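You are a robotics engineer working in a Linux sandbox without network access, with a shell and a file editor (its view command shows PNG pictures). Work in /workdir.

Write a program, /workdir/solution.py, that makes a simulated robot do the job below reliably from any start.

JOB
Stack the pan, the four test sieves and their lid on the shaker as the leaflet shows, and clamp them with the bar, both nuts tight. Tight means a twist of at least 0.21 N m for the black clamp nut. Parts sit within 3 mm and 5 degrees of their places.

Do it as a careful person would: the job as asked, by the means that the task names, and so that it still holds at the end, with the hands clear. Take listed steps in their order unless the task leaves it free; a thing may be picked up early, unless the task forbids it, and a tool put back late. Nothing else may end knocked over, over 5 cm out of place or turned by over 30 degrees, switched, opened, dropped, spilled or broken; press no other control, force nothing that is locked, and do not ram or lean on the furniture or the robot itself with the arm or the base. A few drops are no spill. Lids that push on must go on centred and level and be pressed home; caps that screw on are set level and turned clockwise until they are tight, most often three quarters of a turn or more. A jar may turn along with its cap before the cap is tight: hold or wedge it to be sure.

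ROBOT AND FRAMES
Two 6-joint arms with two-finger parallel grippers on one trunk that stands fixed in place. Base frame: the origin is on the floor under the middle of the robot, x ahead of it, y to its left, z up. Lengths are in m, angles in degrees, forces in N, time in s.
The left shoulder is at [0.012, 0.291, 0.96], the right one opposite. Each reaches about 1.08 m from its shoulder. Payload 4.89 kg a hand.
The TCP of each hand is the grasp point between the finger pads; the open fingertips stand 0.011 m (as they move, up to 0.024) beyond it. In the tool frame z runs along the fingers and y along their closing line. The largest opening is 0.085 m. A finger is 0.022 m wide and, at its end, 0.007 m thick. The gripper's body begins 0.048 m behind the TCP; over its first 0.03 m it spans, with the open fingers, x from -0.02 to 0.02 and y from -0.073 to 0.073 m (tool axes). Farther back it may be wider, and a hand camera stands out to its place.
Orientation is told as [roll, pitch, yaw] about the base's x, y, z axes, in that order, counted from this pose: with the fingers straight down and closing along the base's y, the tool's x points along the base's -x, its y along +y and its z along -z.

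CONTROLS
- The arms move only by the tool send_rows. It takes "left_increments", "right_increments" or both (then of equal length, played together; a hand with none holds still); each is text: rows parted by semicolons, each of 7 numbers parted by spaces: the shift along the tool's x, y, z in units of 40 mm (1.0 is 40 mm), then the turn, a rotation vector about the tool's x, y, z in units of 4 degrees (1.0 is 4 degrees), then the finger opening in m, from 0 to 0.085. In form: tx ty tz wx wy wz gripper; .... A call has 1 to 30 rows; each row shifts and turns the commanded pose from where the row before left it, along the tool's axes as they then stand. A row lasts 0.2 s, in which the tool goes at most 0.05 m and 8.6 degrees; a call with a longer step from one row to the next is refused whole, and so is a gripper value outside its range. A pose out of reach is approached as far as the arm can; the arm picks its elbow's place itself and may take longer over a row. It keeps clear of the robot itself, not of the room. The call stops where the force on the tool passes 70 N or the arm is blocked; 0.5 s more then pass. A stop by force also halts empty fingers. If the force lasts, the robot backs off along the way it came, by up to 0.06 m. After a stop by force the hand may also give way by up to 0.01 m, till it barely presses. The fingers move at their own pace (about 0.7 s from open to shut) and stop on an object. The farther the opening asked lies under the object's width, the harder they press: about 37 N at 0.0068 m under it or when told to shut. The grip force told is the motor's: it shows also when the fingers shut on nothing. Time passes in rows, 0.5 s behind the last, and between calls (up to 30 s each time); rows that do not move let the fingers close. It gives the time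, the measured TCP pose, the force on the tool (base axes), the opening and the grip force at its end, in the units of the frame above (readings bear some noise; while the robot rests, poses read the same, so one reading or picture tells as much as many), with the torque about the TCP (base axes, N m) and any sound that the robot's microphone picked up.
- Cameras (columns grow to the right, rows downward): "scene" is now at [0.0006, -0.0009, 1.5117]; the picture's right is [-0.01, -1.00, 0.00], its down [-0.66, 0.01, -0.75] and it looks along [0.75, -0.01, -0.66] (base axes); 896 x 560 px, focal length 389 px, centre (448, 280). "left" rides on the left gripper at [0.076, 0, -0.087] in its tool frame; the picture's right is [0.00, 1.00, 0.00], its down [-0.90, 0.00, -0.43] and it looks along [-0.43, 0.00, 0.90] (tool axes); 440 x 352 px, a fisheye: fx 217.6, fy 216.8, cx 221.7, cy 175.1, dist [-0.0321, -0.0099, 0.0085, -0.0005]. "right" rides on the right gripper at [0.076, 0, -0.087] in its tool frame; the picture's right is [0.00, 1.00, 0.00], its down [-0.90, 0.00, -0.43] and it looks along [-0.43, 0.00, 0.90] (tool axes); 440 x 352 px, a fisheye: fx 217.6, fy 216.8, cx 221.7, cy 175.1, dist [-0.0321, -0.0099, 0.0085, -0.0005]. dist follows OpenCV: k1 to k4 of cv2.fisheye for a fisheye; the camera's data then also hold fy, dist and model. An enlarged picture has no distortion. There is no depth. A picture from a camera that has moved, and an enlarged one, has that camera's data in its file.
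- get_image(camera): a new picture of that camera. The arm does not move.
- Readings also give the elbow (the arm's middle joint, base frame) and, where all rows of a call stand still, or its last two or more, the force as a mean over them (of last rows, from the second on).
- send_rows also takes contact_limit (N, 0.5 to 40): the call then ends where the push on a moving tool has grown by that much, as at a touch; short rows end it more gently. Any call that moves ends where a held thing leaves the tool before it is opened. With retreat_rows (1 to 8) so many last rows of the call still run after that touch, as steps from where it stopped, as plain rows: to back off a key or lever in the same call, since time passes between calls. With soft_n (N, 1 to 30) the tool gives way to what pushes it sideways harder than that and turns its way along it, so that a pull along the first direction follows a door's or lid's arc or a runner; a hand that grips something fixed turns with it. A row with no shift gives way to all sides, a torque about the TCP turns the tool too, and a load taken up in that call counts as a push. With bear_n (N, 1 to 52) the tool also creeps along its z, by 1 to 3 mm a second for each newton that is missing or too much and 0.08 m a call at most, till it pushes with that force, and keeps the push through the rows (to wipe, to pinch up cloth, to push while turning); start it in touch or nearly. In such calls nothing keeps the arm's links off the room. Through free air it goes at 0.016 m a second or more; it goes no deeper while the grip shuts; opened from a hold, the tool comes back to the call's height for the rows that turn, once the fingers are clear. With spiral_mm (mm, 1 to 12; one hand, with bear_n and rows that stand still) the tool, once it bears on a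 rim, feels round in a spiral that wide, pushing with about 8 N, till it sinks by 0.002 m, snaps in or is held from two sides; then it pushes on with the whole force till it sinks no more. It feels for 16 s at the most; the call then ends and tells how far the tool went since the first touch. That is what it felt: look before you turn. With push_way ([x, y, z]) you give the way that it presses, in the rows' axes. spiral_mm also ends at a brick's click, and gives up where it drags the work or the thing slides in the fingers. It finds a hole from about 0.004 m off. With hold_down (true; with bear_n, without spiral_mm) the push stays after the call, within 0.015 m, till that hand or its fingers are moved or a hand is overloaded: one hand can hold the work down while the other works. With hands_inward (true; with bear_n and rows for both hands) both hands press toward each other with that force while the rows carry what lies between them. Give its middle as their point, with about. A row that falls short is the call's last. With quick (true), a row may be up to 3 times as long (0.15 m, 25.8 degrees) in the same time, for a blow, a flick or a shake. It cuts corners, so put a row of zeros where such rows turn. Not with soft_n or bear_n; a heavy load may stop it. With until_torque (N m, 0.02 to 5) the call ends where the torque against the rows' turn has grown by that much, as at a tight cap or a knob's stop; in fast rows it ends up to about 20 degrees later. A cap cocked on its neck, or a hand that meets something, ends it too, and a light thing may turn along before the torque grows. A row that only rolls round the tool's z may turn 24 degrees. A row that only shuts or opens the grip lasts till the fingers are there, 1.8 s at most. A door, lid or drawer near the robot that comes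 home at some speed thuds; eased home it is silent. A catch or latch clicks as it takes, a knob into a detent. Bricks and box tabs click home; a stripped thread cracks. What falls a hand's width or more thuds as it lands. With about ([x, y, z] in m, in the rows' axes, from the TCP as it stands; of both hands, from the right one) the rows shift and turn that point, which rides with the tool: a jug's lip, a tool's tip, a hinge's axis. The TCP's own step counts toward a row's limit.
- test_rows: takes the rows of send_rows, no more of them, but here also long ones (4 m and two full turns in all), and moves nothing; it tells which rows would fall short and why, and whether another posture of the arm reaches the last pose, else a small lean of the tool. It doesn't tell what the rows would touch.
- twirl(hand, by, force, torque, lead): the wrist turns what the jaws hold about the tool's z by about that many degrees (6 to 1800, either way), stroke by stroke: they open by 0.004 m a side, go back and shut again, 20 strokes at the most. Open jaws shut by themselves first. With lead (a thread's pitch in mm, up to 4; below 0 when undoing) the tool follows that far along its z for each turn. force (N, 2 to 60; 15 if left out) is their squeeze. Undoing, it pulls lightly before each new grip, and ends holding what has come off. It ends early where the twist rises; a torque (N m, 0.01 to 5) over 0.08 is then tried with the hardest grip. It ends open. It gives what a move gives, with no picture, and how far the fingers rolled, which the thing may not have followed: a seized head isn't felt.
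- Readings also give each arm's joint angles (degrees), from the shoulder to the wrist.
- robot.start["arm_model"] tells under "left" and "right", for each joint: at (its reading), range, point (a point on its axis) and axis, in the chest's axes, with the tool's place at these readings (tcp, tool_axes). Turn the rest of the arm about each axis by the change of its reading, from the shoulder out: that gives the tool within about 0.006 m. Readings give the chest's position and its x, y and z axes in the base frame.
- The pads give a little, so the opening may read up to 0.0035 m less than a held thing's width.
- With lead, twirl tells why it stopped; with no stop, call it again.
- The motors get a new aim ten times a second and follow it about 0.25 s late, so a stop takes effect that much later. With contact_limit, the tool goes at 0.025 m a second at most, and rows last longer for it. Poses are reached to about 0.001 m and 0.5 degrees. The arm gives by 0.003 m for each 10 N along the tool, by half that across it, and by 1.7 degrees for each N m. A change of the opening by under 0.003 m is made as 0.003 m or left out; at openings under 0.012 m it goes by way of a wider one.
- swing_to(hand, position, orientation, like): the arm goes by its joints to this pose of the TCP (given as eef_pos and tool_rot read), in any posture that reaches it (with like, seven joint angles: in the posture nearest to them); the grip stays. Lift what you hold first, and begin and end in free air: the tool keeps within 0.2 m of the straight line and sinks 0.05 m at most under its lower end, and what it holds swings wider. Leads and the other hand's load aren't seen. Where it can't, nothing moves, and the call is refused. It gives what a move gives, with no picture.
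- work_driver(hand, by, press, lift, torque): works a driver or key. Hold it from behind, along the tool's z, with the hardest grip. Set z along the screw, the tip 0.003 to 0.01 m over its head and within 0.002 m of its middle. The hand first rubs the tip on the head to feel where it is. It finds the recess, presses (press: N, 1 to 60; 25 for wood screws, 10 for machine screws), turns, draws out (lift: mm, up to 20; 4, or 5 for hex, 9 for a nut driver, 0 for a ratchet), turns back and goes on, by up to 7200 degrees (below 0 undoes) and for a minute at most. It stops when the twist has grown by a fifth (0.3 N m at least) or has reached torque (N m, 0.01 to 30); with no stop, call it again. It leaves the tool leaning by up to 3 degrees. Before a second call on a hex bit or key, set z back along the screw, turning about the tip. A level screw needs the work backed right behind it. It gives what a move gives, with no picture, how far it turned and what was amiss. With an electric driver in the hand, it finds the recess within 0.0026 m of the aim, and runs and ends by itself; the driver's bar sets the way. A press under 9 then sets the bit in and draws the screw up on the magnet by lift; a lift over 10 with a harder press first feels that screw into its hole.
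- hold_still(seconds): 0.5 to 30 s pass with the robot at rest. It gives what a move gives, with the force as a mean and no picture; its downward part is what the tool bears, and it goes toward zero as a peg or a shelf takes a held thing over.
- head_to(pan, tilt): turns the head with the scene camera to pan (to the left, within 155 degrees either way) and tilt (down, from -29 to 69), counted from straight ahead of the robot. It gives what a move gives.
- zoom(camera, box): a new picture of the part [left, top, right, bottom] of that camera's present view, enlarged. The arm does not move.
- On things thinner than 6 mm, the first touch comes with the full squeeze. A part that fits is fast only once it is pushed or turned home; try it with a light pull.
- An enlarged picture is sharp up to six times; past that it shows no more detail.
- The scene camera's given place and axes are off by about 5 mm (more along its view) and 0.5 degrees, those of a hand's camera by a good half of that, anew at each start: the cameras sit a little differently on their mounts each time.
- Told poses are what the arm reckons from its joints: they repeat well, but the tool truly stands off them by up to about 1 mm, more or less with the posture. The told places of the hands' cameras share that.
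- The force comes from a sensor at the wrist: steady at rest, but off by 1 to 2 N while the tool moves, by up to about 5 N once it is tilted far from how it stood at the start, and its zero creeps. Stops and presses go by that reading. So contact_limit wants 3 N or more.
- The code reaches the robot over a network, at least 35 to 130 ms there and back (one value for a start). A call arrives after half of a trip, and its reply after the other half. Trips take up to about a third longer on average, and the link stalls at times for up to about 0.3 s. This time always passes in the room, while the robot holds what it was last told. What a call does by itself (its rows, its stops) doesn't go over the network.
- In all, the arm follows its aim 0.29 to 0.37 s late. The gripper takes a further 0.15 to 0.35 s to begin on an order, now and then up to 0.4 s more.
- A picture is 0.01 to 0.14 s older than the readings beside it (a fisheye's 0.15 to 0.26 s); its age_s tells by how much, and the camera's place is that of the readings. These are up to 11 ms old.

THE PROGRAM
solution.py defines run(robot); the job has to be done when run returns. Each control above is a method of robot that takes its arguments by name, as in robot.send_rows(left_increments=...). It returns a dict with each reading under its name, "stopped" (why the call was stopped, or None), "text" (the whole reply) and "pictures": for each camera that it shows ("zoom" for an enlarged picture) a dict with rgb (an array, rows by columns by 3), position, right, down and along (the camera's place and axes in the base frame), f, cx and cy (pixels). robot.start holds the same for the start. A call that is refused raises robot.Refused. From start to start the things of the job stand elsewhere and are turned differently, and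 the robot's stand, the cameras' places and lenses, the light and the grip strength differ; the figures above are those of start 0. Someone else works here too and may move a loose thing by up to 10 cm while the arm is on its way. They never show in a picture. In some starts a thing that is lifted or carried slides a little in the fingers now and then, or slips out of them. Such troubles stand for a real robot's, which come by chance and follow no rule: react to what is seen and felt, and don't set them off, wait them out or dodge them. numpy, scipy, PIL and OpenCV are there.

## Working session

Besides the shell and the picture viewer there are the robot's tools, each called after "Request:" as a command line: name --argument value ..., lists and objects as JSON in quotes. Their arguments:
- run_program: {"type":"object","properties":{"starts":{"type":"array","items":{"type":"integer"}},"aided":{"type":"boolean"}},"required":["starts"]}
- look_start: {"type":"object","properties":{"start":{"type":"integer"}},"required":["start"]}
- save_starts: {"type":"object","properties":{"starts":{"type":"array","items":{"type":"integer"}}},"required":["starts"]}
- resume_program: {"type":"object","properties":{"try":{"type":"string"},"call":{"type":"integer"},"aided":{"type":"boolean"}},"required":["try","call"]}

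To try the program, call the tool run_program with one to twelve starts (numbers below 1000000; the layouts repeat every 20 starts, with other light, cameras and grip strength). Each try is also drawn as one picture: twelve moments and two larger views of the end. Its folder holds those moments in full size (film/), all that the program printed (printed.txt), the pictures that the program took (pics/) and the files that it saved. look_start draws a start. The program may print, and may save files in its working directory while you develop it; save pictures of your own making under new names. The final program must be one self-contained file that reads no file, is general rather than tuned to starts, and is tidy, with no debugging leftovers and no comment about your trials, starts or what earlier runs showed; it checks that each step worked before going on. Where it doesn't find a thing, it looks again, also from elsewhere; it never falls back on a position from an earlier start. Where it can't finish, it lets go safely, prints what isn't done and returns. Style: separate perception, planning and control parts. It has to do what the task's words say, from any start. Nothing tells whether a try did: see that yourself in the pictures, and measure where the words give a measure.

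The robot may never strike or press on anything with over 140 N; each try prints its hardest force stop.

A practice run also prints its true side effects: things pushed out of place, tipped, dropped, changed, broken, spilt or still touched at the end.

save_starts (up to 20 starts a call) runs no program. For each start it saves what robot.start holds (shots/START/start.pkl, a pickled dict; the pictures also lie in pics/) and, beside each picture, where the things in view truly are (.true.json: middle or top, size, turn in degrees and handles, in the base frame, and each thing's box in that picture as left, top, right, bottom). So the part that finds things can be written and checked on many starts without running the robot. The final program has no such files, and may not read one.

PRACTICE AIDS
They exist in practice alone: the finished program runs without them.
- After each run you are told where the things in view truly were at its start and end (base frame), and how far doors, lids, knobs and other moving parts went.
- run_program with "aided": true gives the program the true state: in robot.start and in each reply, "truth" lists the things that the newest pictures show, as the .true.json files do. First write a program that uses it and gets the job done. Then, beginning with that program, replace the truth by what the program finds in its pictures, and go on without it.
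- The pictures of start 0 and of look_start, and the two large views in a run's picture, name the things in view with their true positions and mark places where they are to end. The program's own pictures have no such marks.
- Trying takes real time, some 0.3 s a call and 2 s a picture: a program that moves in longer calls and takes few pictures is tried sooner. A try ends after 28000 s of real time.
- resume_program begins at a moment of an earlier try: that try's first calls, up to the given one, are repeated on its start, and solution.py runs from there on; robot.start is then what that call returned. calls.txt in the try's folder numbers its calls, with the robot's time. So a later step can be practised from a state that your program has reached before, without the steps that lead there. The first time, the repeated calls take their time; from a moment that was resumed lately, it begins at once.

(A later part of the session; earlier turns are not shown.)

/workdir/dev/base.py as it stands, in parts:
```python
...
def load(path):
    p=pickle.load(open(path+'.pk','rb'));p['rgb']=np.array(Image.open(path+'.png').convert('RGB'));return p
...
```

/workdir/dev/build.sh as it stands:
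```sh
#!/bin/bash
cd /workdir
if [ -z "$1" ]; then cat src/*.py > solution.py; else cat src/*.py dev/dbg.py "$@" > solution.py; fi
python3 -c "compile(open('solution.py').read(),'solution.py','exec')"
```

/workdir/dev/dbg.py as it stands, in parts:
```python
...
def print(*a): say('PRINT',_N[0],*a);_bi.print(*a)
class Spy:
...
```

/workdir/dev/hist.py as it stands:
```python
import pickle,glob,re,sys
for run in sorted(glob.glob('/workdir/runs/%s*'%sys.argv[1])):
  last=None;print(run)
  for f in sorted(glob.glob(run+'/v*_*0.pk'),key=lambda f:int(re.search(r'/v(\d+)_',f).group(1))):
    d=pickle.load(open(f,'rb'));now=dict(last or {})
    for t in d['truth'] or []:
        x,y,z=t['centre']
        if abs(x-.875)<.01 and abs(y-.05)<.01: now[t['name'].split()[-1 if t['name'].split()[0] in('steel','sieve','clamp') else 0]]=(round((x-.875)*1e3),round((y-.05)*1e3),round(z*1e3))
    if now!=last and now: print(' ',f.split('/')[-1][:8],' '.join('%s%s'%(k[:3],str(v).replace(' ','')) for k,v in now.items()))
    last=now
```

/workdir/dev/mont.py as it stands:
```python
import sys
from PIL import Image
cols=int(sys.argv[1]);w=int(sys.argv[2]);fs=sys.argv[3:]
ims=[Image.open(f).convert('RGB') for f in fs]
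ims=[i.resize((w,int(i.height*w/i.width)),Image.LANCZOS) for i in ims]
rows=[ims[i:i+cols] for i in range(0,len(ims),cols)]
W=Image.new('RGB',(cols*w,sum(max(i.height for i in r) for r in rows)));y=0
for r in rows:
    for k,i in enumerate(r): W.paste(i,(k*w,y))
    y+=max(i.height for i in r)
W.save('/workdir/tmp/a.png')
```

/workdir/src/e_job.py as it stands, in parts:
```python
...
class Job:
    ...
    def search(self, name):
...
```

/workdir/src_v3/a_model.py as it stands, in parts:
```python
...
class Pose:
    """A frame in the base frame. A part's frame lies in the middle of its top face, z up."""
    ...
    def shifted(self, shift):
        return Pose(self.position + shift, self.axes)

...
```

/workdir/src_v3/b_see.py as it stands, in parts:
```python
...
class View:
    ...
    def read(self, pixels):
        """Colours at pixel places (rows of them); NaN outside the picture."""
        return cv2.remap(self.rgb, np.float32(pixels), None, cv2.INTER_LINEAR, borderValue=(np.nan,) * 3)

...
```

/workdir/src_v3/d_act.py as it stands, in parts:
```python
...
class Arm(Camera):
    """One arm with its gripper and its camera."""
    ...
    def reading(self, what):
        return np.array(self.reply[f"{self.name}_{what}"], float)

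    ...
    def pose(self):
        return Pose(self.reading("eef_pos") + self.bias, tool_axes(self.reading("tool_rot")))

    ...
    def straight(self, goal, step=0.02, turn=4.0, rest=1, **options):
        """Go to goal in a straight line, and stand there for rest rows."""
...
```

```bash
cd /workdir && python3 dev/hist.py 024_start39 | tail -8; sed -n '/== install lid/,/== install nut left/p' runs/024_start39/log.txt | cut -c1-220
```

```text
  v127_rin pan(1,0,810) blu(0,0,835) gre(1,-1,860) yel(1,0,885) red(1,0,910)
  v130_rin pan(1,0,810) blu(0,0,835) gre(1,-1,860) yel(1,0,885) red(0,0,910)
  v143_lid pan(1,0,810) blu(0,0,835) gre(1,-1,860) yel(1,0,885) red(0,0,910) lid(2,1,957)
  v146_lid pan(1,0,810) blu(0,0,835) gre(1,-1,860) yel(1,0,885) red(0,0,910) lid(2,0,936)
  v149_lid pan(1,0,810) blu(0,0,835) gre(1,-1,860) yel(1,0,885) red(0,0,910) lid(1,0,936)
  v152_lid pan(1,0,810) blu(0,0,835) gre(1,-1,860) yel(1,0,885) red(1,-1,910) lid(2,-2,936)
  v166_bar pan(1,0,810) blu(0,0,835) gre(1,-1,860) yel(1,0,885) red(1,-1,910) lid(2,-2,936) bar(0,1,977)
  v169_bar pan(1,0,810) blu(0,0,835) gre(1,-1,860) yel(1,0,885) red(1,-1,910) lid(2,-2,936) bar(1,1,935)
== install lid from call 130
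PLAN lid right cost 3.80 tool [  0. -25.  22.] [  0. -25.  22.]
 #131 253.4 send l n22  [0.4995, 0.58, 1.118] [0.1, -0.1, 0.0] F [-0.5, -1.0, 0.0] T [0.16, -0.09, 0.0] w 0.024 0.1 
   aim [0.5 0.  2. ] [-0.1  0.1 -0. ] 
 #132 259.8 send r n26  [0.8689, 0.0474, 0.9789] [0.3, -24.9, 22.3] F [1.6, -1.3, -1.6] T [0.24, 0.12, 0.1] w 0.0448 0.1 
   aim [-0.6 -1.3 -1.4] [-0.2 -0.2  0.1] 
  fit 133 rin at [0.8751 0.0519 0.9265] d [-0.6  0.2  0.3] [ 0. -0.  0.] lean 0.1 sup 0.71 err [0.1 1.9 0.5] tilt 0
 #134 263.6 send r n14  [1.0138, -0.1161, 0.8232] [0.2, -24.9, 22.3] F [1.5, -1.5, -1.6] T [0.23, 0.13, 0.11] w 0.0448 0.0 
   aim [-0.   0.3  0.2] [-0.1 -0.2  0.1] 
  find 135 lid [ 1.02   -0.108   0.7499] -0 like 0.99
  fit 136 lid at [ 1.0203 -0.107   0.7492] d [ 0.3  1.  -0.7] [0. 0. 0.] lean 0.0 sup 0.54 err [ 0.3  3.  -0.8] tilt 0
 #137 265.5 send r n2 {'contact_limit': 6} [1.0135, -0.1127, 0.8111] [0.2, -24.9, 22.3] F [1.8, -1.1, -1.8] T [0.2, 0.13, 0.09] w 0.0448 0.1 
   aim [-0.5 -0.1 -0.3] [-0.1 -0.2  0.1] 
 #138 267.8 send r n8 {'contact_limit': 6} [1.0135, -0.1126, 0.7776] [0.2, -24.9, 22.3] F [1.9, -1.4, -1.7] T [0.23, 0.17, 0.12] w 0.0448 0.2 
   aim [-0.5 -0.2  0.2] [-0.1 -0.2  0.1] 
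 #139 269.3 send r n1  [1.0135, -0.1126, 0.7777] [0.2, -25.0, 22.3] F [1.8, -1.1, -1.8] T [0.21, 0.07, 0.1] w 0.0172 21.4 
   aim [-0.5 -0.2  0.1] [-0.2 -0.1  0.1] 
 #140 271.1 send r n5  [1.0134, -0.1124, 0.8228] [0.3, -24.9, 22.3] F [1.8, -0.9, -3.2] T [0.2, 0.13, 0.06] w 0.0172 22.0 
   aim [-0.4 -0.4 -0. ] [-0.2 -0.2  0.1] 
  held 141 lid at [ 1.0193 -0.1077  0.7949] d [-0.8 -1.   0.6] [ 0.1 -0.3 -0. ] lean 0.3 sup 0.63 err [-0.7  2.3 -0.1] tilt 0
 #142 276.7 send r n22  [0.8705, 0.0479, 0.9782] [0.5, -24.5, 22.2] F [1.5, -1.3, -2.8] T [0.22, 0.11, 0.11] w 0.0172 21.9 
   aim [-1.  -0.5 -1.1] [-0.2 -0.3 -0. ] 
  held 143 lid at [0.8765 0.0527 0.9501] d [ 0.2  0.1 -0.2] [-0.1  0.1  0. ] lean 0.3 sup 0.69 err [-0.5  1.7 -0.9] tilt 1
 #144 278.6 send r n4  [0.8695, 0.0479, 0.9745] [0.5, -24.5, 22.2] F [1.7, -1.1, -2.5] T [0.2, 0.17, 0.09] w 0.0172 21.9 
   aim [-0.3 -0.7 -1.2] [-0.1 -0.3 -0. ] 
 #145 281.6 send r n11 {'contact_limit': 8} [0.8702, 0.0474, 0.9566] [0.2, -24.8, 22.3] F [2.4, -1.1, 0.8] T [0.15, -0.03, 0.12] w 0.0172 21.6 
   aim [-1.  -0.2 -2.3] [0.1 0.  0. ] 
  held 146 lid at [0.8764 0.0522 0.9288] d [0.  0.1 0.3] [ 0.3 -0.1  0. ] lean 0.2 sup 0.69 err [-0.6  2.2 -0.2] tilt 0
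SEAT 146 lid [ 1.  -0.2 -0.4] lean 0.2 True
 #147 283.5 send r n4  [0.8692, 0.0473, 0.9611] [0.5, -24.5, 22.2] F [1.4, -1.3, -2.9] T [0.23, 0.11, 0.11] w 0.0172 21.6 
   aim [-0.8 -0.3 -1.1] [-0.3 -0.3 -0. ] 
 #148 285.3 send r n5 {'contact_limit': 8} [0.8696, 0.0475, 0.9568] [0.3, -24.6, 22.2] F [1.9, -1.1, 1.0] T [0.18, 0.06, 0.13] w 0.0172 22.2 
   aim [-1.2 -0.5 -2.8] [-0.2 -0.1  0.1] 
  held 149 lid at [0.8753 0.0525 0.9288] d [-0.4  0.2 -0.2] [-0.1 -0.3 -0. ] lean 0.3 sup 0.70 err [-0.7  2.5 -0.2] tilt 0
 #150 286.9 send r n1  [0.8694, 0.0475, 0.9547] [0.3, -24.6, 22.2] F [1.9, -1.1, -1.6] T [0.18, 0.17, 0.1] w 0.0448 0.0 
   aim [-1.  -0.5 -0.7] [-0.2 -0.1  0.1] 
 #151 288.9 send r n6  [0.8692, 0.0475, 0.9997] [0.3, -24.6, 22.2] F [1.7, -1.2, -1.9] T [0.22, 0.1, 0.08] w 0.0448 0.0 
   aim [-0.5 -0.5 -0.7] [-0.2 -0.1  0.1] 
  fit 152 lid at [0.8749 0.05   0.9292] d [-0.4 -2.5  0.4] [-0.2 -0.9 -0. ] lean 1.1 sup 0.65 err [-2.1  2.   0.2] tilt 0
SEAT 152 lid [-1.2 -1.6 -0.1] lean 1.1 True
== install bar from call 152
PLAN bar left cost 2.20 tool [  0. -20. -60.] [  0. -20. -90.]
 #153 295.1 send r n26  [0.4995, -0.5823, 1.1199] [0.3, 0.0, 0.0] F [0.3, 0.0, -0.3] T [0.0, 0.06, -0.01] w 0.0448 0.0 
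   aim [ 0.3 -0.6  0.2] [-0.3  0.   0. ] 
 #154 300.8 send l n23  [0.8755, 0.0598, 0.9956] [0.3, -20.0, -89.9] F [-1.0, -1.1, 1.3] T [0.18, -0.11, 0.02] w 0.06 0.1 
   aim [ 0.  -0.3  0.9] [-0.   0.3 -0. ] 
  fit 156 rod at [0.8753 0.0515 0.7919] d [-0.3 -0.4 -0.4] [ 0.  0. -0.] lean 0.0 sup 0.59 
 #157 304.4 send l n12  [0.6862, 0.0814, 0.8221] [0.3, -20.1, -60.2] F [-0.7, -1.3, 2.2] T [0.28, -0.03, 0.07] w 0.06 0.0 
   aim [-0.5 -0.4  1.4] [-0.1  0.3  0.1] 
  find 158 bar [0.6975 0.075  0.7629] 30 like 1.17
  fit 159 bar at [0.698  0.0752 0.7626] d [ 0.5  0.2 -0.2] [0. 0. 1.] lean 0.0 sup 0.83 err [ 1.   1.2 -0.4] tilt 0
 #160 307.0 send l n2 {'contact_limit': 6} [0.695, 0.0823, 0.8114] [0.3, -20.0, -59.2] F [-0.7, -0.7, 1.8] T [0.16, -0.04, 0.04] w 0.06 0.1 
   aim [-0.9 -0.7 -0.1] [-0.1  0.2  0.1] 
 #161 309.3 send l n8 {'contact_limit': 6} [0.6945, 0.082, 0.7782] [0.3, -20.0, -59.2] F [-1.1, -1.7, 2.0] T [0.32, -0.08, 0.1] w 0.06 0.1 
   aim [-0.4 -0.4  0.1] [-0.1  0.2  0.1] 
 #162 311.5 send l n1  [0.6944, 0.082, 0.7783] [0.3, -20.1, -59.2] F [-1.6, -1.4, 2.6] T [0.37, -0.02, 0.08] w 0.038 21.8 
   aim [-0.3 -0.4  0. ] [-0.1  0.3  0.1] 
 #163 313.2 send l n5  [0.6942, 0.082, 0.8237] [0.3, -20.0, -59.2] F [0.3, -1.0, -0.6] T [0.2, 0.1, 0.0] w 0.038 21.5 
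   aim [-0.1 -0.4 -0.4] [-0.1  0.2  0.1] 
  held 164 bar at [0.6992 0.0758 0.8073] d [ 1.4  0.6 -0.7] [-0.4  0.3  0.1] lean 0.5 sup 0.75 err [ 0.2  0.8 -0.7] tilt 0
 #165 317.8 send l n16  [0.8746, 0.06, 0.9971] [0.9, -19.9, -90.3] F [0.0, -0.2, 0.9] T [0.16, 0.03, -0.03] w 0.038 21.3 
   aim [-0.5 -0.7 -0.3] [ 0.1  0.1 -0. ] 
  held 166 bar at [0.8748 0.0525 0.9809] d [-1.1  0.3  0.2] [-0.1  0.2 -0.3] lean 0.2 sup 0.75 err [-0.2  1.5 -1.1] tilt 1
 #167 319.9 send l n4  [0.8755, 0.0597, 0.9925] [0.9, -19.9, -90.3] F [-0.4, -1.1, -0.4] T [0.23, -0.04, 0.0] w 0.038 22.0 
   aim [-0.5 -0.7  0.1] [ 0.2 -0.1  0.2] 
 #168 325.0 send l n22 {'contact_limit': 8} [0.8754, 0.0598, 0.9551] [1.0, -19.8, -90.1] F [-0.6, -5.1, 5.5] T [0.22, 0.0, -0.09] w 0.038 22.0 
   aim [-0.4 -0.8 -3.5] [ 0.1 -0.   0. ] 
  held 169 bar at [0.8759 0.0518 0.9389] d [ 0.2 -0.5 -0.1] [-0.3 -0.1 -0. ] lean 0.4 sup 0.73 err [-0.1  0.8 -1.1] tilt 1
SEAT 169 bar [-0.6 -0.3  0.4] lean 0.4 True
 #170 330.1 send l n19  [0.8754, 0.0598, 0.9551] [0.9, -20.0, -90.2] F [-4.3, -4.5, 6.1] T [0.33, -0.02, 0.0] w 0.038 22.2 
   aim [-0.4 -0.8 -3.5] [ 0.3 -0.1  0.1] 
 #171 332.5 send l n1  [0.8754, 0.0599, 0.9551] [0.9, -20.0, -90.1] F [-1.1, -1.9, 2.5] T [0.38, -0.14, 0.05] w 0.0608 0.1 
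   aim [-0.4 -0.9 -3.5] [ 0.3 -0.1  0. ] 
 #172 334.4 send l n6  [0.8758, 0.0606, 0.9974] [0.9, -19.5, -90.1] F [-0.3, -0.7, 1.6] T [0.17, -0.01, -0.01] w 0.0608 0.1 
   aim [-0.8 -1.4  2. ] [-0.2 -0.1  0. ] 
  fit 173 bar at [0.876  0.0519 0.9384] d [ 0.2  0.1 -0.5] [0.2 1.1 0.1] lean 1.2 sup 0.70 err [-0.   0.9 -1.6] tilt 0
SEAT 173 bar [-0.7 -0.4 -0. ] lean 1.2 True
== install nut left from call 173
```

```bash
cd /workdir && python3 dev/hist.py 024_start37 | tail -8 | cut -c60-; sed -n '/== install bar/,/== install nut left/p' runs/024_start37/log.txt | grep -v "^   aim" | cut -c1-220
```

```text
885) red(0,0,928)
885) red(1,0,910)
885) red(1,0,910) lid(1,0,950)
885) red(1,0,910) lid(2,1,936)
885) red(1,0,910) lid(1,-1,936)
885) red(1,0,910) lid(1,-1,936) bar(1,2,977)
885) red(1,0,910) lid(1,-1,936) bar(0,1,935)
885) red(1,0,910) lid(1,0,936) bar(1,1,935)
== install bar from call 155
PLAN bar left cost 2.24 tool [  0. -20. -66.] [ -0. -20. -90.]
 #156 298.1 send r n26  [0.4977, -0.5803, 1.1208] [-0.1, 0.0, -0.1] F [0.2, -0.1, -0.2] T [0.05, 0.02, -0.01] w 0.0448 0.0 
 #157 303.9 send l n23  [0.8774, 0.0592, 0.9953] [0.0, -19.8, -89.5] F [0.3, -0.6, -0.2] T [0.05, 0.04, -0.01] w 0.06 0.1 
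  fit 159 rod at [0.876  0.0519 0.7927] d [-0.3  0.3  0.3] [ 0.   0.  -0.1] lean 0.0 sup 0.57 
 #160 307.8 send l n13  [0.7103, 0.0249, 0.8224] [0.5, -20.1, -66.2] F [0.2, -0.6, -0.2] T [0.06, 0.05, 0.01] w 0.06 0.0 
  find 161 bar [0.717  0.0195 0.7629] 24 like 1.23
  fit 162 bar at [0.7175 0.0185 0.7623] d [ 0.5 -1.  -0.7] [0.  0.  0.3] lean 0.0 sup 0.81 err [ 0.5  1.5 -0.7] tilt 0
 #163 310.2 send l n2 {'contact_limit': 6} [0.715, 0.026, 0.8105] [0.0, -19.9, -65.5] F [0.3, -0.9, 0.2] T [0.11, 0.06, 0.02] w 0.06 0.1 
 #164 312.5 send l n8 {'contact_limit': 6} [0.7151, 0.0259, 0.7773] [0.0, -19.9, -65.6] F [0.4, -0.8, 0.1] T [0.1, 0.07, 0.02] w 0.06 0.1 
 #165 313.9 send l n1  [0.715, 0.0259, 0.7774] [-0.1, -19.9, -65.5] F [0.4, -0.9, 0.0] T [0.01, 0.04, 0.03] w 0.038 23.3 
 #166 315.6 send l n5  [0.7148, 0.0259, 0.8223] [0.0, -19.8, -65.5] F [0.3, -0.3, -2.2] T [0.02, 0.05, -0.01] w 0.038 22.9 
  held 167 bar at [0.7191 0.0191 0.807 ] d [ 1.8  0.5 -0.2] [-1.1  0.9  0.1] lean 1.3 sup 0.68 err [ 1.1  1.1 -1. ] tilt 0
 #168 320.0 send l n16  [0.8754, 0.0606, 0.9972] [1.2, -19.3, -90.0] F [0.4, -0.9, -1.9] T [0.1, 0.05, -0.02] w 0.038 22.5 
  held 169 bar at [0.8764 0.0534 0.9816] d [-0.4  0.7 -0.2] [ 0.2 -0.7  0.2] lean 0.7 sup 0.74 err [ 0.4  1.4 -2.4] tilt 1
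 #170 321.8 send l n3  [0.8756, 0.0596, 0.9925] [0.7, -19.2, -90.3] F [0.6, -0.3, -1.4] T [0.05, 0.08, -0.02] w 0.038 22.9 
 #171 326.9 send l n22 {'contact_limit': 8} [0.8755, 0.0596, 0.9545] [0.8, -19.6, -90.4] F [1.0, -5.5, 1.4] T [-0.14, 0.16, -0.03] w 0.038 22.6 
  held 172 bar at [0.8765 0.052  0.9394] d [ 0.2 -0.3  0.5] [-0.3  0.2  0. ] lean 0.4 sup 0.73 err [ 1.5  1.  -0.6] tilt 1
SEAT 172 bar [-0.5 -0.1  0.2] lean 0.4 True
 #173 331.9 send l n19  [0.8757, 0.0596, 0.9542] [0.6, -19.4, -90.3] F [0.9, -4.2, 3.9] T [0.02, 0.18, -0.02] w 0.038 22.4 
 #174 334.0 send l n1  [0.8758, 0.0596, 0.9544] [0.5, -19.5, -90.3] F [0.8, -0.6, 0.1] T [0.06, 0.13, -0.03] w 0.0608 0.0 
 #175 335.9 send l n6  [0.8757, 0.0608, 0.9969] [0.5, -19.5, -90.3] F [0.7, -0.9, 0.0] T [0.1, 0.1, -0.03] w 0.0604 0.1 
  fit 176 bar at [0.8768 0.0523 0.9388] d [ 0.1  0.2 -0.3] [-0.2  3.  -0.1] lean 3.1 sup 0.67 err [ 0.8  1.3 -1.2] tilt 2
SEAT 176 bar [-0.8 -0.4 -0.4] lean 3.1 False
PRINT 176 the bar did not stay in its seat; trying again
 #177 337.1 send l n1  [0.8757, 0.0608, 0.9969] [0.5, -19.5, -90.3] F [0.6, -0.4, -0.1] T [0.04, 0.09, -0.04] w 0.0604 0.1 
 #178 338.6 send l n4  [0.8754, 0.0607, 1.0272] [0.6, -19.5, -90.3] F [0.4, -0.9, -0.2] T [0.1, 0.07, -0.02] w 0.0604 0.1 
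 #179 342.8 send l n15  [0.8005, 0.0871, 1.116] [0.1, -5.2, -24.2] F [-0.1, -0.2, 0.1] T [0.02, 0.02, 0.0] w 0.0851 0.1 
  find 180 bar [0.8768 0.052  0.9389] -0 like 1.02
  fit 181 bar at [0.8774 0.052  0.9389] d [ 0.6 -0.1 -0.1] [0.2 3.  0.2] lean 3.0 sup 0.80 err [ 1.4  1.  -1.1] tilt 2
SEAT 181 bar [ 1.1  0.4 -0.1] lean 3.0 False
PLAN bar left cost 2.80 tool [ 0. 20. 90.] [ 0. 20. 90.]
 #182 350.5 send l n25  [0.8788, 0.0609, 0.9987] [3.1, 19.7, 91.2] F [0.4, -0.4, 0.2] T [0.06, 0.05, -0.03] w 0.0604 0.0 
  find 183 bar [0.8779 0.0525 0.9389] -0 like 0.55
PRINT 183 the bar is not where it was; trying again
 #184 352.6 send l n1  [0.8789, 0.061, 0.9988] [3.1, 19.7, 91.2] F [0.3, -0.4, 0.2] T [0.05, 0.04, -0.02] w 0.0604 0.1 
 #185 354.3 send l n4  [0.8775, 0.0611, 1.0277] [2.8, 19.7, 91.2] F [0.8, -0.9, -0.3] T [0.1, 0.12, -0.05] w 0.0604 0.2 
 #186 360.1 send l n25  [0.7997, 0.0858, 1.1169] [0.4, -5.0, -24.1] F [0.0, -0.3, 0.2] T [0.03, 0.01, 0.0] w 0.0851 0.1 
  find 187 bar [0.8768 0.052  0.9389] -0 like 1.01
  fit 188 bar at [0.8773 0.0524 0.9393] d [0.5 0.3 0.3] [0.4 3.1 0.3] lean 3.1 sup 0.81 err [ 1.3  1.4 -0.7] tilt 2
SEAT 188 bar [1.  0.8 0.3] lean 3.1 False
PLAN bar left cost 2.78 tool [ -0. -20. -90.] [ -0. -20. -90.]
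 #189 366.0 send l n15  [0.8784, 0.0605, 0.9992] [-3.3, -19.4, -88.4] F [1.0, -0.9, 0.2] T [0.1, 0.15, -0.05] w 0.0604 0.2 
  find 190 bar [0.8763 0.0544 0.9393] 3 like 0.37
PRINT 190 the bar is not where it was; trying again
 #191 368.2 send l n1  [0.8784, 0.0605, 0.9991] [-3.3, -19.4, -88.3] F [0.9, -0.8, 0.3] T [0.1, 0.13, -0.04] w 0.0604 0.1 
 #192 369.8 send l n4  [0.8762, 0.0603, 1.0285] [-3.0, -19.5, -88.3] F [0.7, -0.7, 0.0] T [0.08, 0.11, -0.04] w 0.0604 0.1 
 #193 373.9 send l n15  [0.8, 0.0858, 1.1165] [0.2, -5.2, -24.1] F [0.7, -0.9, 0.1] T [0.14, 0.1, 0.02] w 0.0851 0.1 
  find 194 bar [0.8768 0.052  0.9389] -0 like 1.03
  fit 195 bar at [0.8774 0.0521 0.939 ] d [0.6 0.  0. ] [0.3 3.1 0.3] lean 3.1 sup 0.79 err [ 1.4  1.1 -1. ] tilt 2
SEAT 195 bar [1.1 0.5 0. ] lean 3.1 False
PLAN bar left cost 2.78 tool [ -0. -20. -90.] [ -0. -20. -90.]
 #196 379.6 send l n15  [0.8789, 0.0599, 0.9994] [-3.4, -19.3, -88.4] F [0.8, -0.6, 0.0] T [0.07, 0.11, -0.04] w 0.0604 0.0 
  find 197 bar [0.8764 0.0541 0.939 ] -0 like 0.38
PRINT 197 the bar is not where it was; trying again
 #198 381.7 send l n1  [0.8789, 0.0599, 0.9993] [-3.4, -19.3, -88.3] F [0.5, -0.9, 0.0] T [0.11, 0.08, -0.03] w 0.0604 0.0 
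 #199 383.3 send l n4  [0.8767, 0.0599, 1.0286] [-3.0, -19.8, -88.3] F [0.9, -0.7, -0.5] T [0.05, 0.13, -0.04] w 0.0604 0.1 
 #200 387.9 send l n15  [0.8, 0.0854, 1.1174] [0.3, -5.0, -24.2] F [0.0, -0.7, 0.3] T [0.08, 0.02, 0.02] w 0.0851 0.0 
  find 201 bar [0.8768 0.052  0.9389] -0 like 1.03
  fit 202 bar at [0.8772 0.0522 0.9389] d [ 0.4  0.2 -0.1] [0.2 3.  0.2] lean 3.0 sup 0.80 err [ 1.2  1.2 -1.1] tilt 2
SEAT 202 bar [ 0.9  0.7 -0.1] lean 3.0 True
== install nut left from call 202
```

```bash
cd /workdir && cat dev/e11.py dev/e12.py; python3 - <<'E'
import re,glob,numpy as np
np.set_printoptions(precision=2,suppress=True)
P=[]
for f in glob.glob('runs/024*/log.txt'):
    L=open(f).read().split('\n');S=[]
    for i,l in enumerate(L):
        m=re.match(r' #(\d+) \S+ send (\w) n(\d+) (.*?)\[',l)
        if m:
            a=re.match(r'   aim \[(.*?)\] \[(.*?)\] *(\w*)',L[i+1])
            if a: S.append((m.group(2),int(m.group(3)),'contact' in m.group(4),np.array(a.group(1).split(),float),np.array(a.group(2).split(),float),a.group(3),float(re.search(r' w \S+ (\S+)',l).group(1))))
    for a,b in zip(S,S[1:]):
        if a[0]==b[0] and a[1]>=10 and not a[2] and b[1]<=5 and not b[5] and np.abs(a[3]).max()<6 and np.abs(b[3]).max()<6: P.append((*a[3],*b[3],*a[4],*b[4],a[6]>5))
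P=np.array(P);print(len(P))
for held in(0,1):
  Q=P[P[:,-1]==held]
  print('held',held,len(Q),'raw mean',Q[:,:3].mean(0),'sd',Q[:,:3].std(0),'next mean',Q[:,3:6].mean(0),'sd',Q[:,3:6].std(0))
  r0=np.clip(Q[:,:3],-.7,.7)
  for g in(0,.3,.5,.7,1): print('  keep',g,np.sqrt(np.mean((Q[:,3:6]-(1-g)*r0)**2,0)),'rot',np.sqrt(np.mean((Q[:,9:12]-(1-g)*np.clip(Q[:,6:9],-.35,.35))**2,0)))
E
```

```text
def run(robot):
    pics={}
    for c in('left',): pics.update(robot.get_image(camera=c)['pictures'])
    robot.start['pictures']=pics
    r=Spy(robot);a=Arm(r,'left');a.opening=0
    def tr(s):
        r.get_image(camera='left');_bi.print(s,[(t['centre'],t['tilt'],t['foot_top_z']) for t in r.truth if t['name'] in('clamp bar','sieve lid')],a.reading('force'),a.pose.position)
    tr('start');a.work_down();tr('worked');a.set_opening(.06);tr('open');a.rise(.03);tr('up')

def run(robot):
    pics={}
    for c in('left',): pics.update(robot.get_image(camera=c)['pictures'])
    robot.start['pictures']=pics
    r=Spy(robot);a=Arm(r,'left');a.opening=0
    def tr(s):
        r.get_image(camera='left');_bi.print(s,[(round(t['centre'][0]*1e3-875),round(t['centre'][1]*1e3-50),round(t['yaw'])) for t in r.truth if abs(t['centre'][0]-.875)<.01 and abs(t['centre'][1]-.05)<.01],a.reading('force'))
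    tr('start');MODE(a,tr);a.set_opening(.024);tr('open');a.rise(.045);tr('up')
def MODE(a,tr): pass
59
held 0 29 raw mean [-0.35 -0.25  0.32] sd [0.7  0.71 0.63] next mean [-0.31 -0.23  0.14] sd [0.58 0.5  0.44]
  keep 0 [0.41 0.34 0.32] rot [0.03 0.11 0.05]
  keep 0.3 [0.44 0.35 0.29] rot [0.06 0.08 0.08]
  keep 0.5 [0.48 0.38 0.31] rot [0.09 0.09 0.1 ]
  keep 0.7 [0.54 0.44 0.36] rot [0.12 0.11 0.13]
  keep 1 [0.66 0.55 0.46] rot [0.18 0.15 0.17]
held 1 30 raw mean [-0.28 -0.1  -0.12] sd [0.49 0.5  1.25] next mean [-0.3  -0.17 -0.31] sd [0.42 0.41 1.13]
  keep 0 [0.32 0.34 0.94] rot [0.13 0.14 0.08]
  keep 0.3 [0.31 0.31 0.98] rot [0.13 0.14 0.07]
  keep 0.5 [0.35 0.32 1.03] rot [0.14 0.15 0.06]
  keep 0.7 [0.4  0.36 1.08] rot [0.16 0.17 0.07]
  keep 1 [0.51 0.44 1.17] rot [0.19 0.2  0.08]
```

```bash
cd /workdir && cat > dev/e13.py <<'E'

def run(robot):
    robot.start['pictures']=robot.get_image(camera='left')['pictures']
    r=Spy(robot);a=Arm(r,'left');a.opening=0
    p=a.pose;base=Pose(np.array([*p.position[:2],.958]),p.axes)
    a.straight(base,step=.003,rest=2);f0=a.reading('force');a.aim=a.pose
    for dx in(-1.6,-.8,0,.8,1.6):
        out=[]
        for dy in(-2,-1.2,-.4,.4):
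            g=base.shifted(np.array([dx,dy,0])/1e3);a.straight(g,rest=1);q=a.pose.position-base.position;f1=a.reading('force')-f0
            a.straight(g.shifted(-.0065*Z),step=.002,rest=2);z=a.pose.position-base.position;f=a.reading('force')-f0
            out.append('%s F%s>%s F%s'%tuple(str(v).replace(' ',',') for v in (np.round(q[:2]*1e3,1).tolist(),np.round(f1[:2]).astype(int).tolist(),np.round(z*1e3,1).tolist(),np.round(f).astype(int).tolist())))
            a.straight(g,step=.003,rest=0)
        _bi.print(dx,*[o.replace(',,',',') for o in out],sep='\n  ')
    r.get_image(camera='left');_bi.print([(t['centre'],t['tilt']) for t in r.truth if t['name'] in('clamp bar','sieve lid')],a.pose.position-base.position)
E
dev/build.sh dev/e13.py
```

```text
(no output)
```

Request:
resume_program --try "024_start37" --call 170 --aided true

```text
start 37: the program ran to its end; ended at 409 s after 63 calls; force stops 0; side effects: sv bar is still touched; picture: runs/025_start37/film.png
truly, at the start (base frame, m): steel catch pan middle [0.799, -0.168, 0.756], turned -97.0 degrees; blue test sieve middle [0.916, 0.424, 0.756], turned -82.0 degrees; green test sieve middle [0.938, -0.344, 0.756], turned -118.0 degrees; yellow test sieve middle [0.747, 0.41, 0.756], turned -97.0 degrees; red test sieve middle [0.873, 0.271, 0.756], turned -81.0 degrees; sieve lid middle [0.999, -0.162, 0.757], turned -123.0 degrees; clamp bar middle [0.717, 0.017, 0.758], turned -66.0 degrees; black clamp nut middle [0.732, 0.253, 0.748], turned 23.0 degrees; black clamp nut middle [0.694, -0.171, 0.748], turned -17.0 degrees
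truly, at the end (base frame, m): steel catch pan middle [0.876, 0.05, 0.81], turned -86.0 degrees; blue test sieve middle [0.875, 0.05, 0.835], turned -82.0 degrees; green test sieve middle [0.875, 0.049, 0.86], turned -118.0 degrees; yellow test sieve middle [0.876, 0.05, 0.885], turned -94.0 degrees; red test sieve middle [0.876, 0.05, 0.91], turned -79.0 degrees; sieve lid middle [0.876, 0.05, 0.936], turned -121.0 degrees; clamp bar middle [0.876, 0.05, 0.938], turned -90.0 degrees; black clamp nut middle [0.732, 0.253, 0.748], turned 23.0 degrees; black clamp nut middle [0.694, -0.171, 0.748], turned -17.0 degrees; bar rest middle [0.717, 0.017, 0.746], turned -66.0 degrees; leaflet middle [1.142, 0.362, 0.873], turned -90.0 degrees
-1.6
  [-1.2,-1.6] F[2,0]>[-1.1,-1.6,-3.6] F[4,-1,4]
  [-1.2,-1.3] F[3,0]>[-1.4,-1.3,-3.5] F[4,-1,4]
  [-1.1,-0.3] F[4,-1]>[-0.9,-0.3,-3.6] F[4,0,4]
  [-1.0,-0.1] F[5,-2]>[-1.4,0.1,-3.7] F[4,-2,4]
-0.8
  [-1.1,-2.0] F[0,0]>[-0.7,-2.1,-3.6] F[0,-1,4]
  [-0.8,-1.9] F[0,0]>[-0.9,-0.7,-3.8] F[1,-1,4]
  [-1.1,-1.1] F[0,0]>[-0.8,-0.8,-3.7] F[0,0,5]
  [-0.5,0.0] F[0,-1]>[-1.2,-0.2,-3.6] F[1,-1,4]
0
  [-0.1,-1.9] F[0,0]>[0.3,-1.8,-3.7] F[1,0,5]
  [0.2,-1.8] F[0,0]>[-0.3,-1.6,-3.9] F[1,0,5]
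  [-0.3,-0.7] F[0,-1]>[0.2,-0.8,-3.6] F[0,0,5]
  [-0.1,-0.2] F[0,-1]>[0.2,-0.4,-3.9] F[0,-1,4]
0.8
  [0.2,-2.0] F[0,2]>[0.4,-2.0,-3.6] F[-1,2,5]
  [0.8,-2.2] F[0,0]>[0.7,-2.1,-3.7] F[0,0,4]
  [0.6,-1.1] F[0,0]>[0.7,-1.2,-3.9] F[0,-1,5]
  [0.5,-0.3] F[0,0]>[0.6,-0.4,-3.9] F[1,-1,4]
1.6
  [1.0,-2.2] F[-4,2]>[0.8,-2.0,-3.5] F[-5,3,4]
  [0.8,-2.1] F[-1,0]>[0.8,-2.4,-3.8] F[-3,0,3]
  [0.9,-2.1] F[-4,-1]>[0.7,-1.7,-3.8] F[-3,0,3]
  [1.0,-1.8] F[-4,-1]>[0.7,-1.0,-3.7] F[-2,-2,3]
[([0.876, 0.05, 0.936], 0), ([0.876, 0.05, 0.938], 0)] [ 0.0008 -0.001  -0.0005]
```

```bash
cd /workdir && python3 dev/mont.py 2 900 runs/024_start37/v176_bar0.png runs/024_start37/v181_bar0.png runs/024_start37/v183_find0.png runs/024_start37/v190_find0.png; python3 - <<'E'
import pickle
for f in('v172_bar0','v176_bar0','v181_bar0'):
  d=pickle.load(open('/workdir/runs/024_start37/%s.pk'%f,'rb'))
  print([t for t in d['truth'] if t['name'] in('clamp bar','sieve lid')])
E
grep -h "bar at" runs/02[34]*/log.txt runs/019*/log.txt | grep "^  fit" | grep "0\.93" | cut -c1-150
```

```text
[{'name': 'sieve lid', 'centre': [0.876, 0.049, 0.936], 'size': [0.105, 0.105, 0.034], 'yaw': -121.0, 'tilt': 0, 'foot_top_z': [0.919, 0.953]}, {'name': 'clamp bar', 'centre': [0.875, 0.051, 0.935], 'size': [0.184, 0.038, 0.01], 'yaw': -90.0, 'tilt': 1, 'foot_top_z': [0.93, 0.94]}]
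[{'name': 'sieve lid', 'centre': [0.876, 0.05, 0.936], 'size': [0.105, 0.105, 0.034], 'yaw': -121.0, 'tilt': 0, 'foot_top_z': [0.919, 0.953]}, {'name': 'clamp bar', 'centre': [0.876, 0.051, 0.935], 'size': [0.184, 0.038, 0.01], 'yaw': -90.0, 'tilt': 2, 'foot_top_z': [0.929, 0.94]}]
[{'name': 'sieve lid', 'centre': [0.876, 0.05, 0.936], 'size': [0.105, 0.105, 0.034], 'yaw': -121.0, 'tilt': 0, 'foot_top_z': [0.919, 0.953]}, {'name': 'clamp bar', 'centre': [0.876, 0.051, 0.935], 'size': [0.184, 0.038, 0.01], 'yaw': -90.0, 'tilt': 2, 'foot_top_z': [0.929, 0.94]}]
  fit 161 bar at [0.8757 0.0499 0.9375] d [-0.3 -0.5 -0.8] [-0.2  1.5 -0.2] lean 2.1 sup 0.66 err [-0.3 -0.1 -1.5] tilt 0
  fit 175 bar at [0.8756 0.0511 0.9374] d [-0.1  0.1 -1.5] [-0.6  1.3 -0. ] lean 1.4 sup 0.61 err [ 0.6  1.1 -1.6] tilt 0
  fit 161 bar at [0.8757 0.0506 0.9387] d [-0.6  0.9 -2.1] [-1.3 -0.2  0. ] lean 0.6 sup 0.74 err [ 0.7 -0.4 -0.3] tilt 0
  fit 161 bar at [0.8767 0.0516 0.9377] d [-0.2 -0.1  0.4] [-0.1  1.7 -0.2] lean 1.9 sup 0.69 err [ 0.7  0.6 -1.3] tilt 0
  fit 232 bar at [0.8763 0.0507 0.9392] d [ 0.3  1.  -1.3] [-1.1  0.4  0.2] lean 1.0 sup 0.68 err [ 1.3 -0.3  0.2] tilt 0
  fit 164 bar at [0.8759 0.0522 0.9384] d [ 0.   0.2 -0.3] [-0.3  1.4 -0.1] lean 1.6 sup 0.68 err [-0.1  1.2 -1.6] tilt 0
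  fit 162 bar at [0.8745 0.0511 0.9381] d [-0.1 -0.4 -1.1] [-1.   0.9 -0. ] lean 1.3 sup 0.66 err [-0.5  0.1 -0.9] tilt 0
  fit 169 bar at [0.8737 0.0505 0.9387] d [ 0.1  0.1 -0.7] [-0.1  1.9 -0.1] lean 1.2 sup 0.64 err [-0.3 -0.5 -0.3] tilt 0
  fit 161 bar at [0.8762 0.0501 0.9386] d [-0.3  0.4 -2.7] [-0.1  0.4 -0. ] lean 1.1 sup 0.77 err [ 0.2  0.1 -0.4] tilt 0
  fit 176 bar at [0.8768 0.0523 0.9388] d [ 0.1  0.2 -0.3] [-0.2  3.  -0.1] lean 3.1 sup 0.67 err [ 0.8  1.3 -1.2] tilt 2
  fit 181 bar at [0.8774 0.052  0.9389] d [ 0.6 -0.1 -0.1] [0.2 3.  0.2] lean 3.0 sup 0.80 err [ 1.4  1.  -1.1] tilt 2
  fit 188 bar at [0.8773 0.0524 0.9393] d [0.5 0.3 0.3] [0.4 3.1 0.3] lean 3.1 sup 0.81 err [ 1.3  1.4 -0.7] tilt 2
  fit 195 bar at [0.8774 0.0521 0.939 ] d [0.6 0.  0. ] [0.3 3.1 0.3] lean 3.1 sup 0.79 err [ 1.4  1.1 -1. ] tilt 2
  fit 202 bar at [0.8772 0.0522 0.9389] d [ 0.4  0.2 -0.1] [0.2 3.  0.2] lean 3.0 sup 0.80 err [ 1.2  1.2 -1.1] tilt 2
  fit 173 bar at [0.876  0.0519 0.9384] d [ 0.2  0.1 -0.5] [0.2 1.1 0.1] lean 1.2 sup 0.70 err [-0.   0.9 -1.6] tilt 0
  fit 189 bar at [0.8756 0.0502 0.9385] d [-0.1 -0.3 -2.1] [-0.7 -1.2  0.2] lean 1.0 sup 0.74 err [-0.4  0.2 -0.5] tilt 0
  fit 161 bar at [0.8756 0.0509 0.9389] d [-0.1  0.1 -1.9] [ 0.5  0.1 -0.2] lean 1.1 sup 0.76 err [-0.4  0.9 -0.1] tilt 0
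  fit 178 bar at [0.8741 0.0499 0.9382] d [ 0.2 -0.3 -2.4] [-0.2  0.3 -0.1] lean 1.6 sup 0.75 err [-0.9 -0.1 -0.8] tilt 0
```

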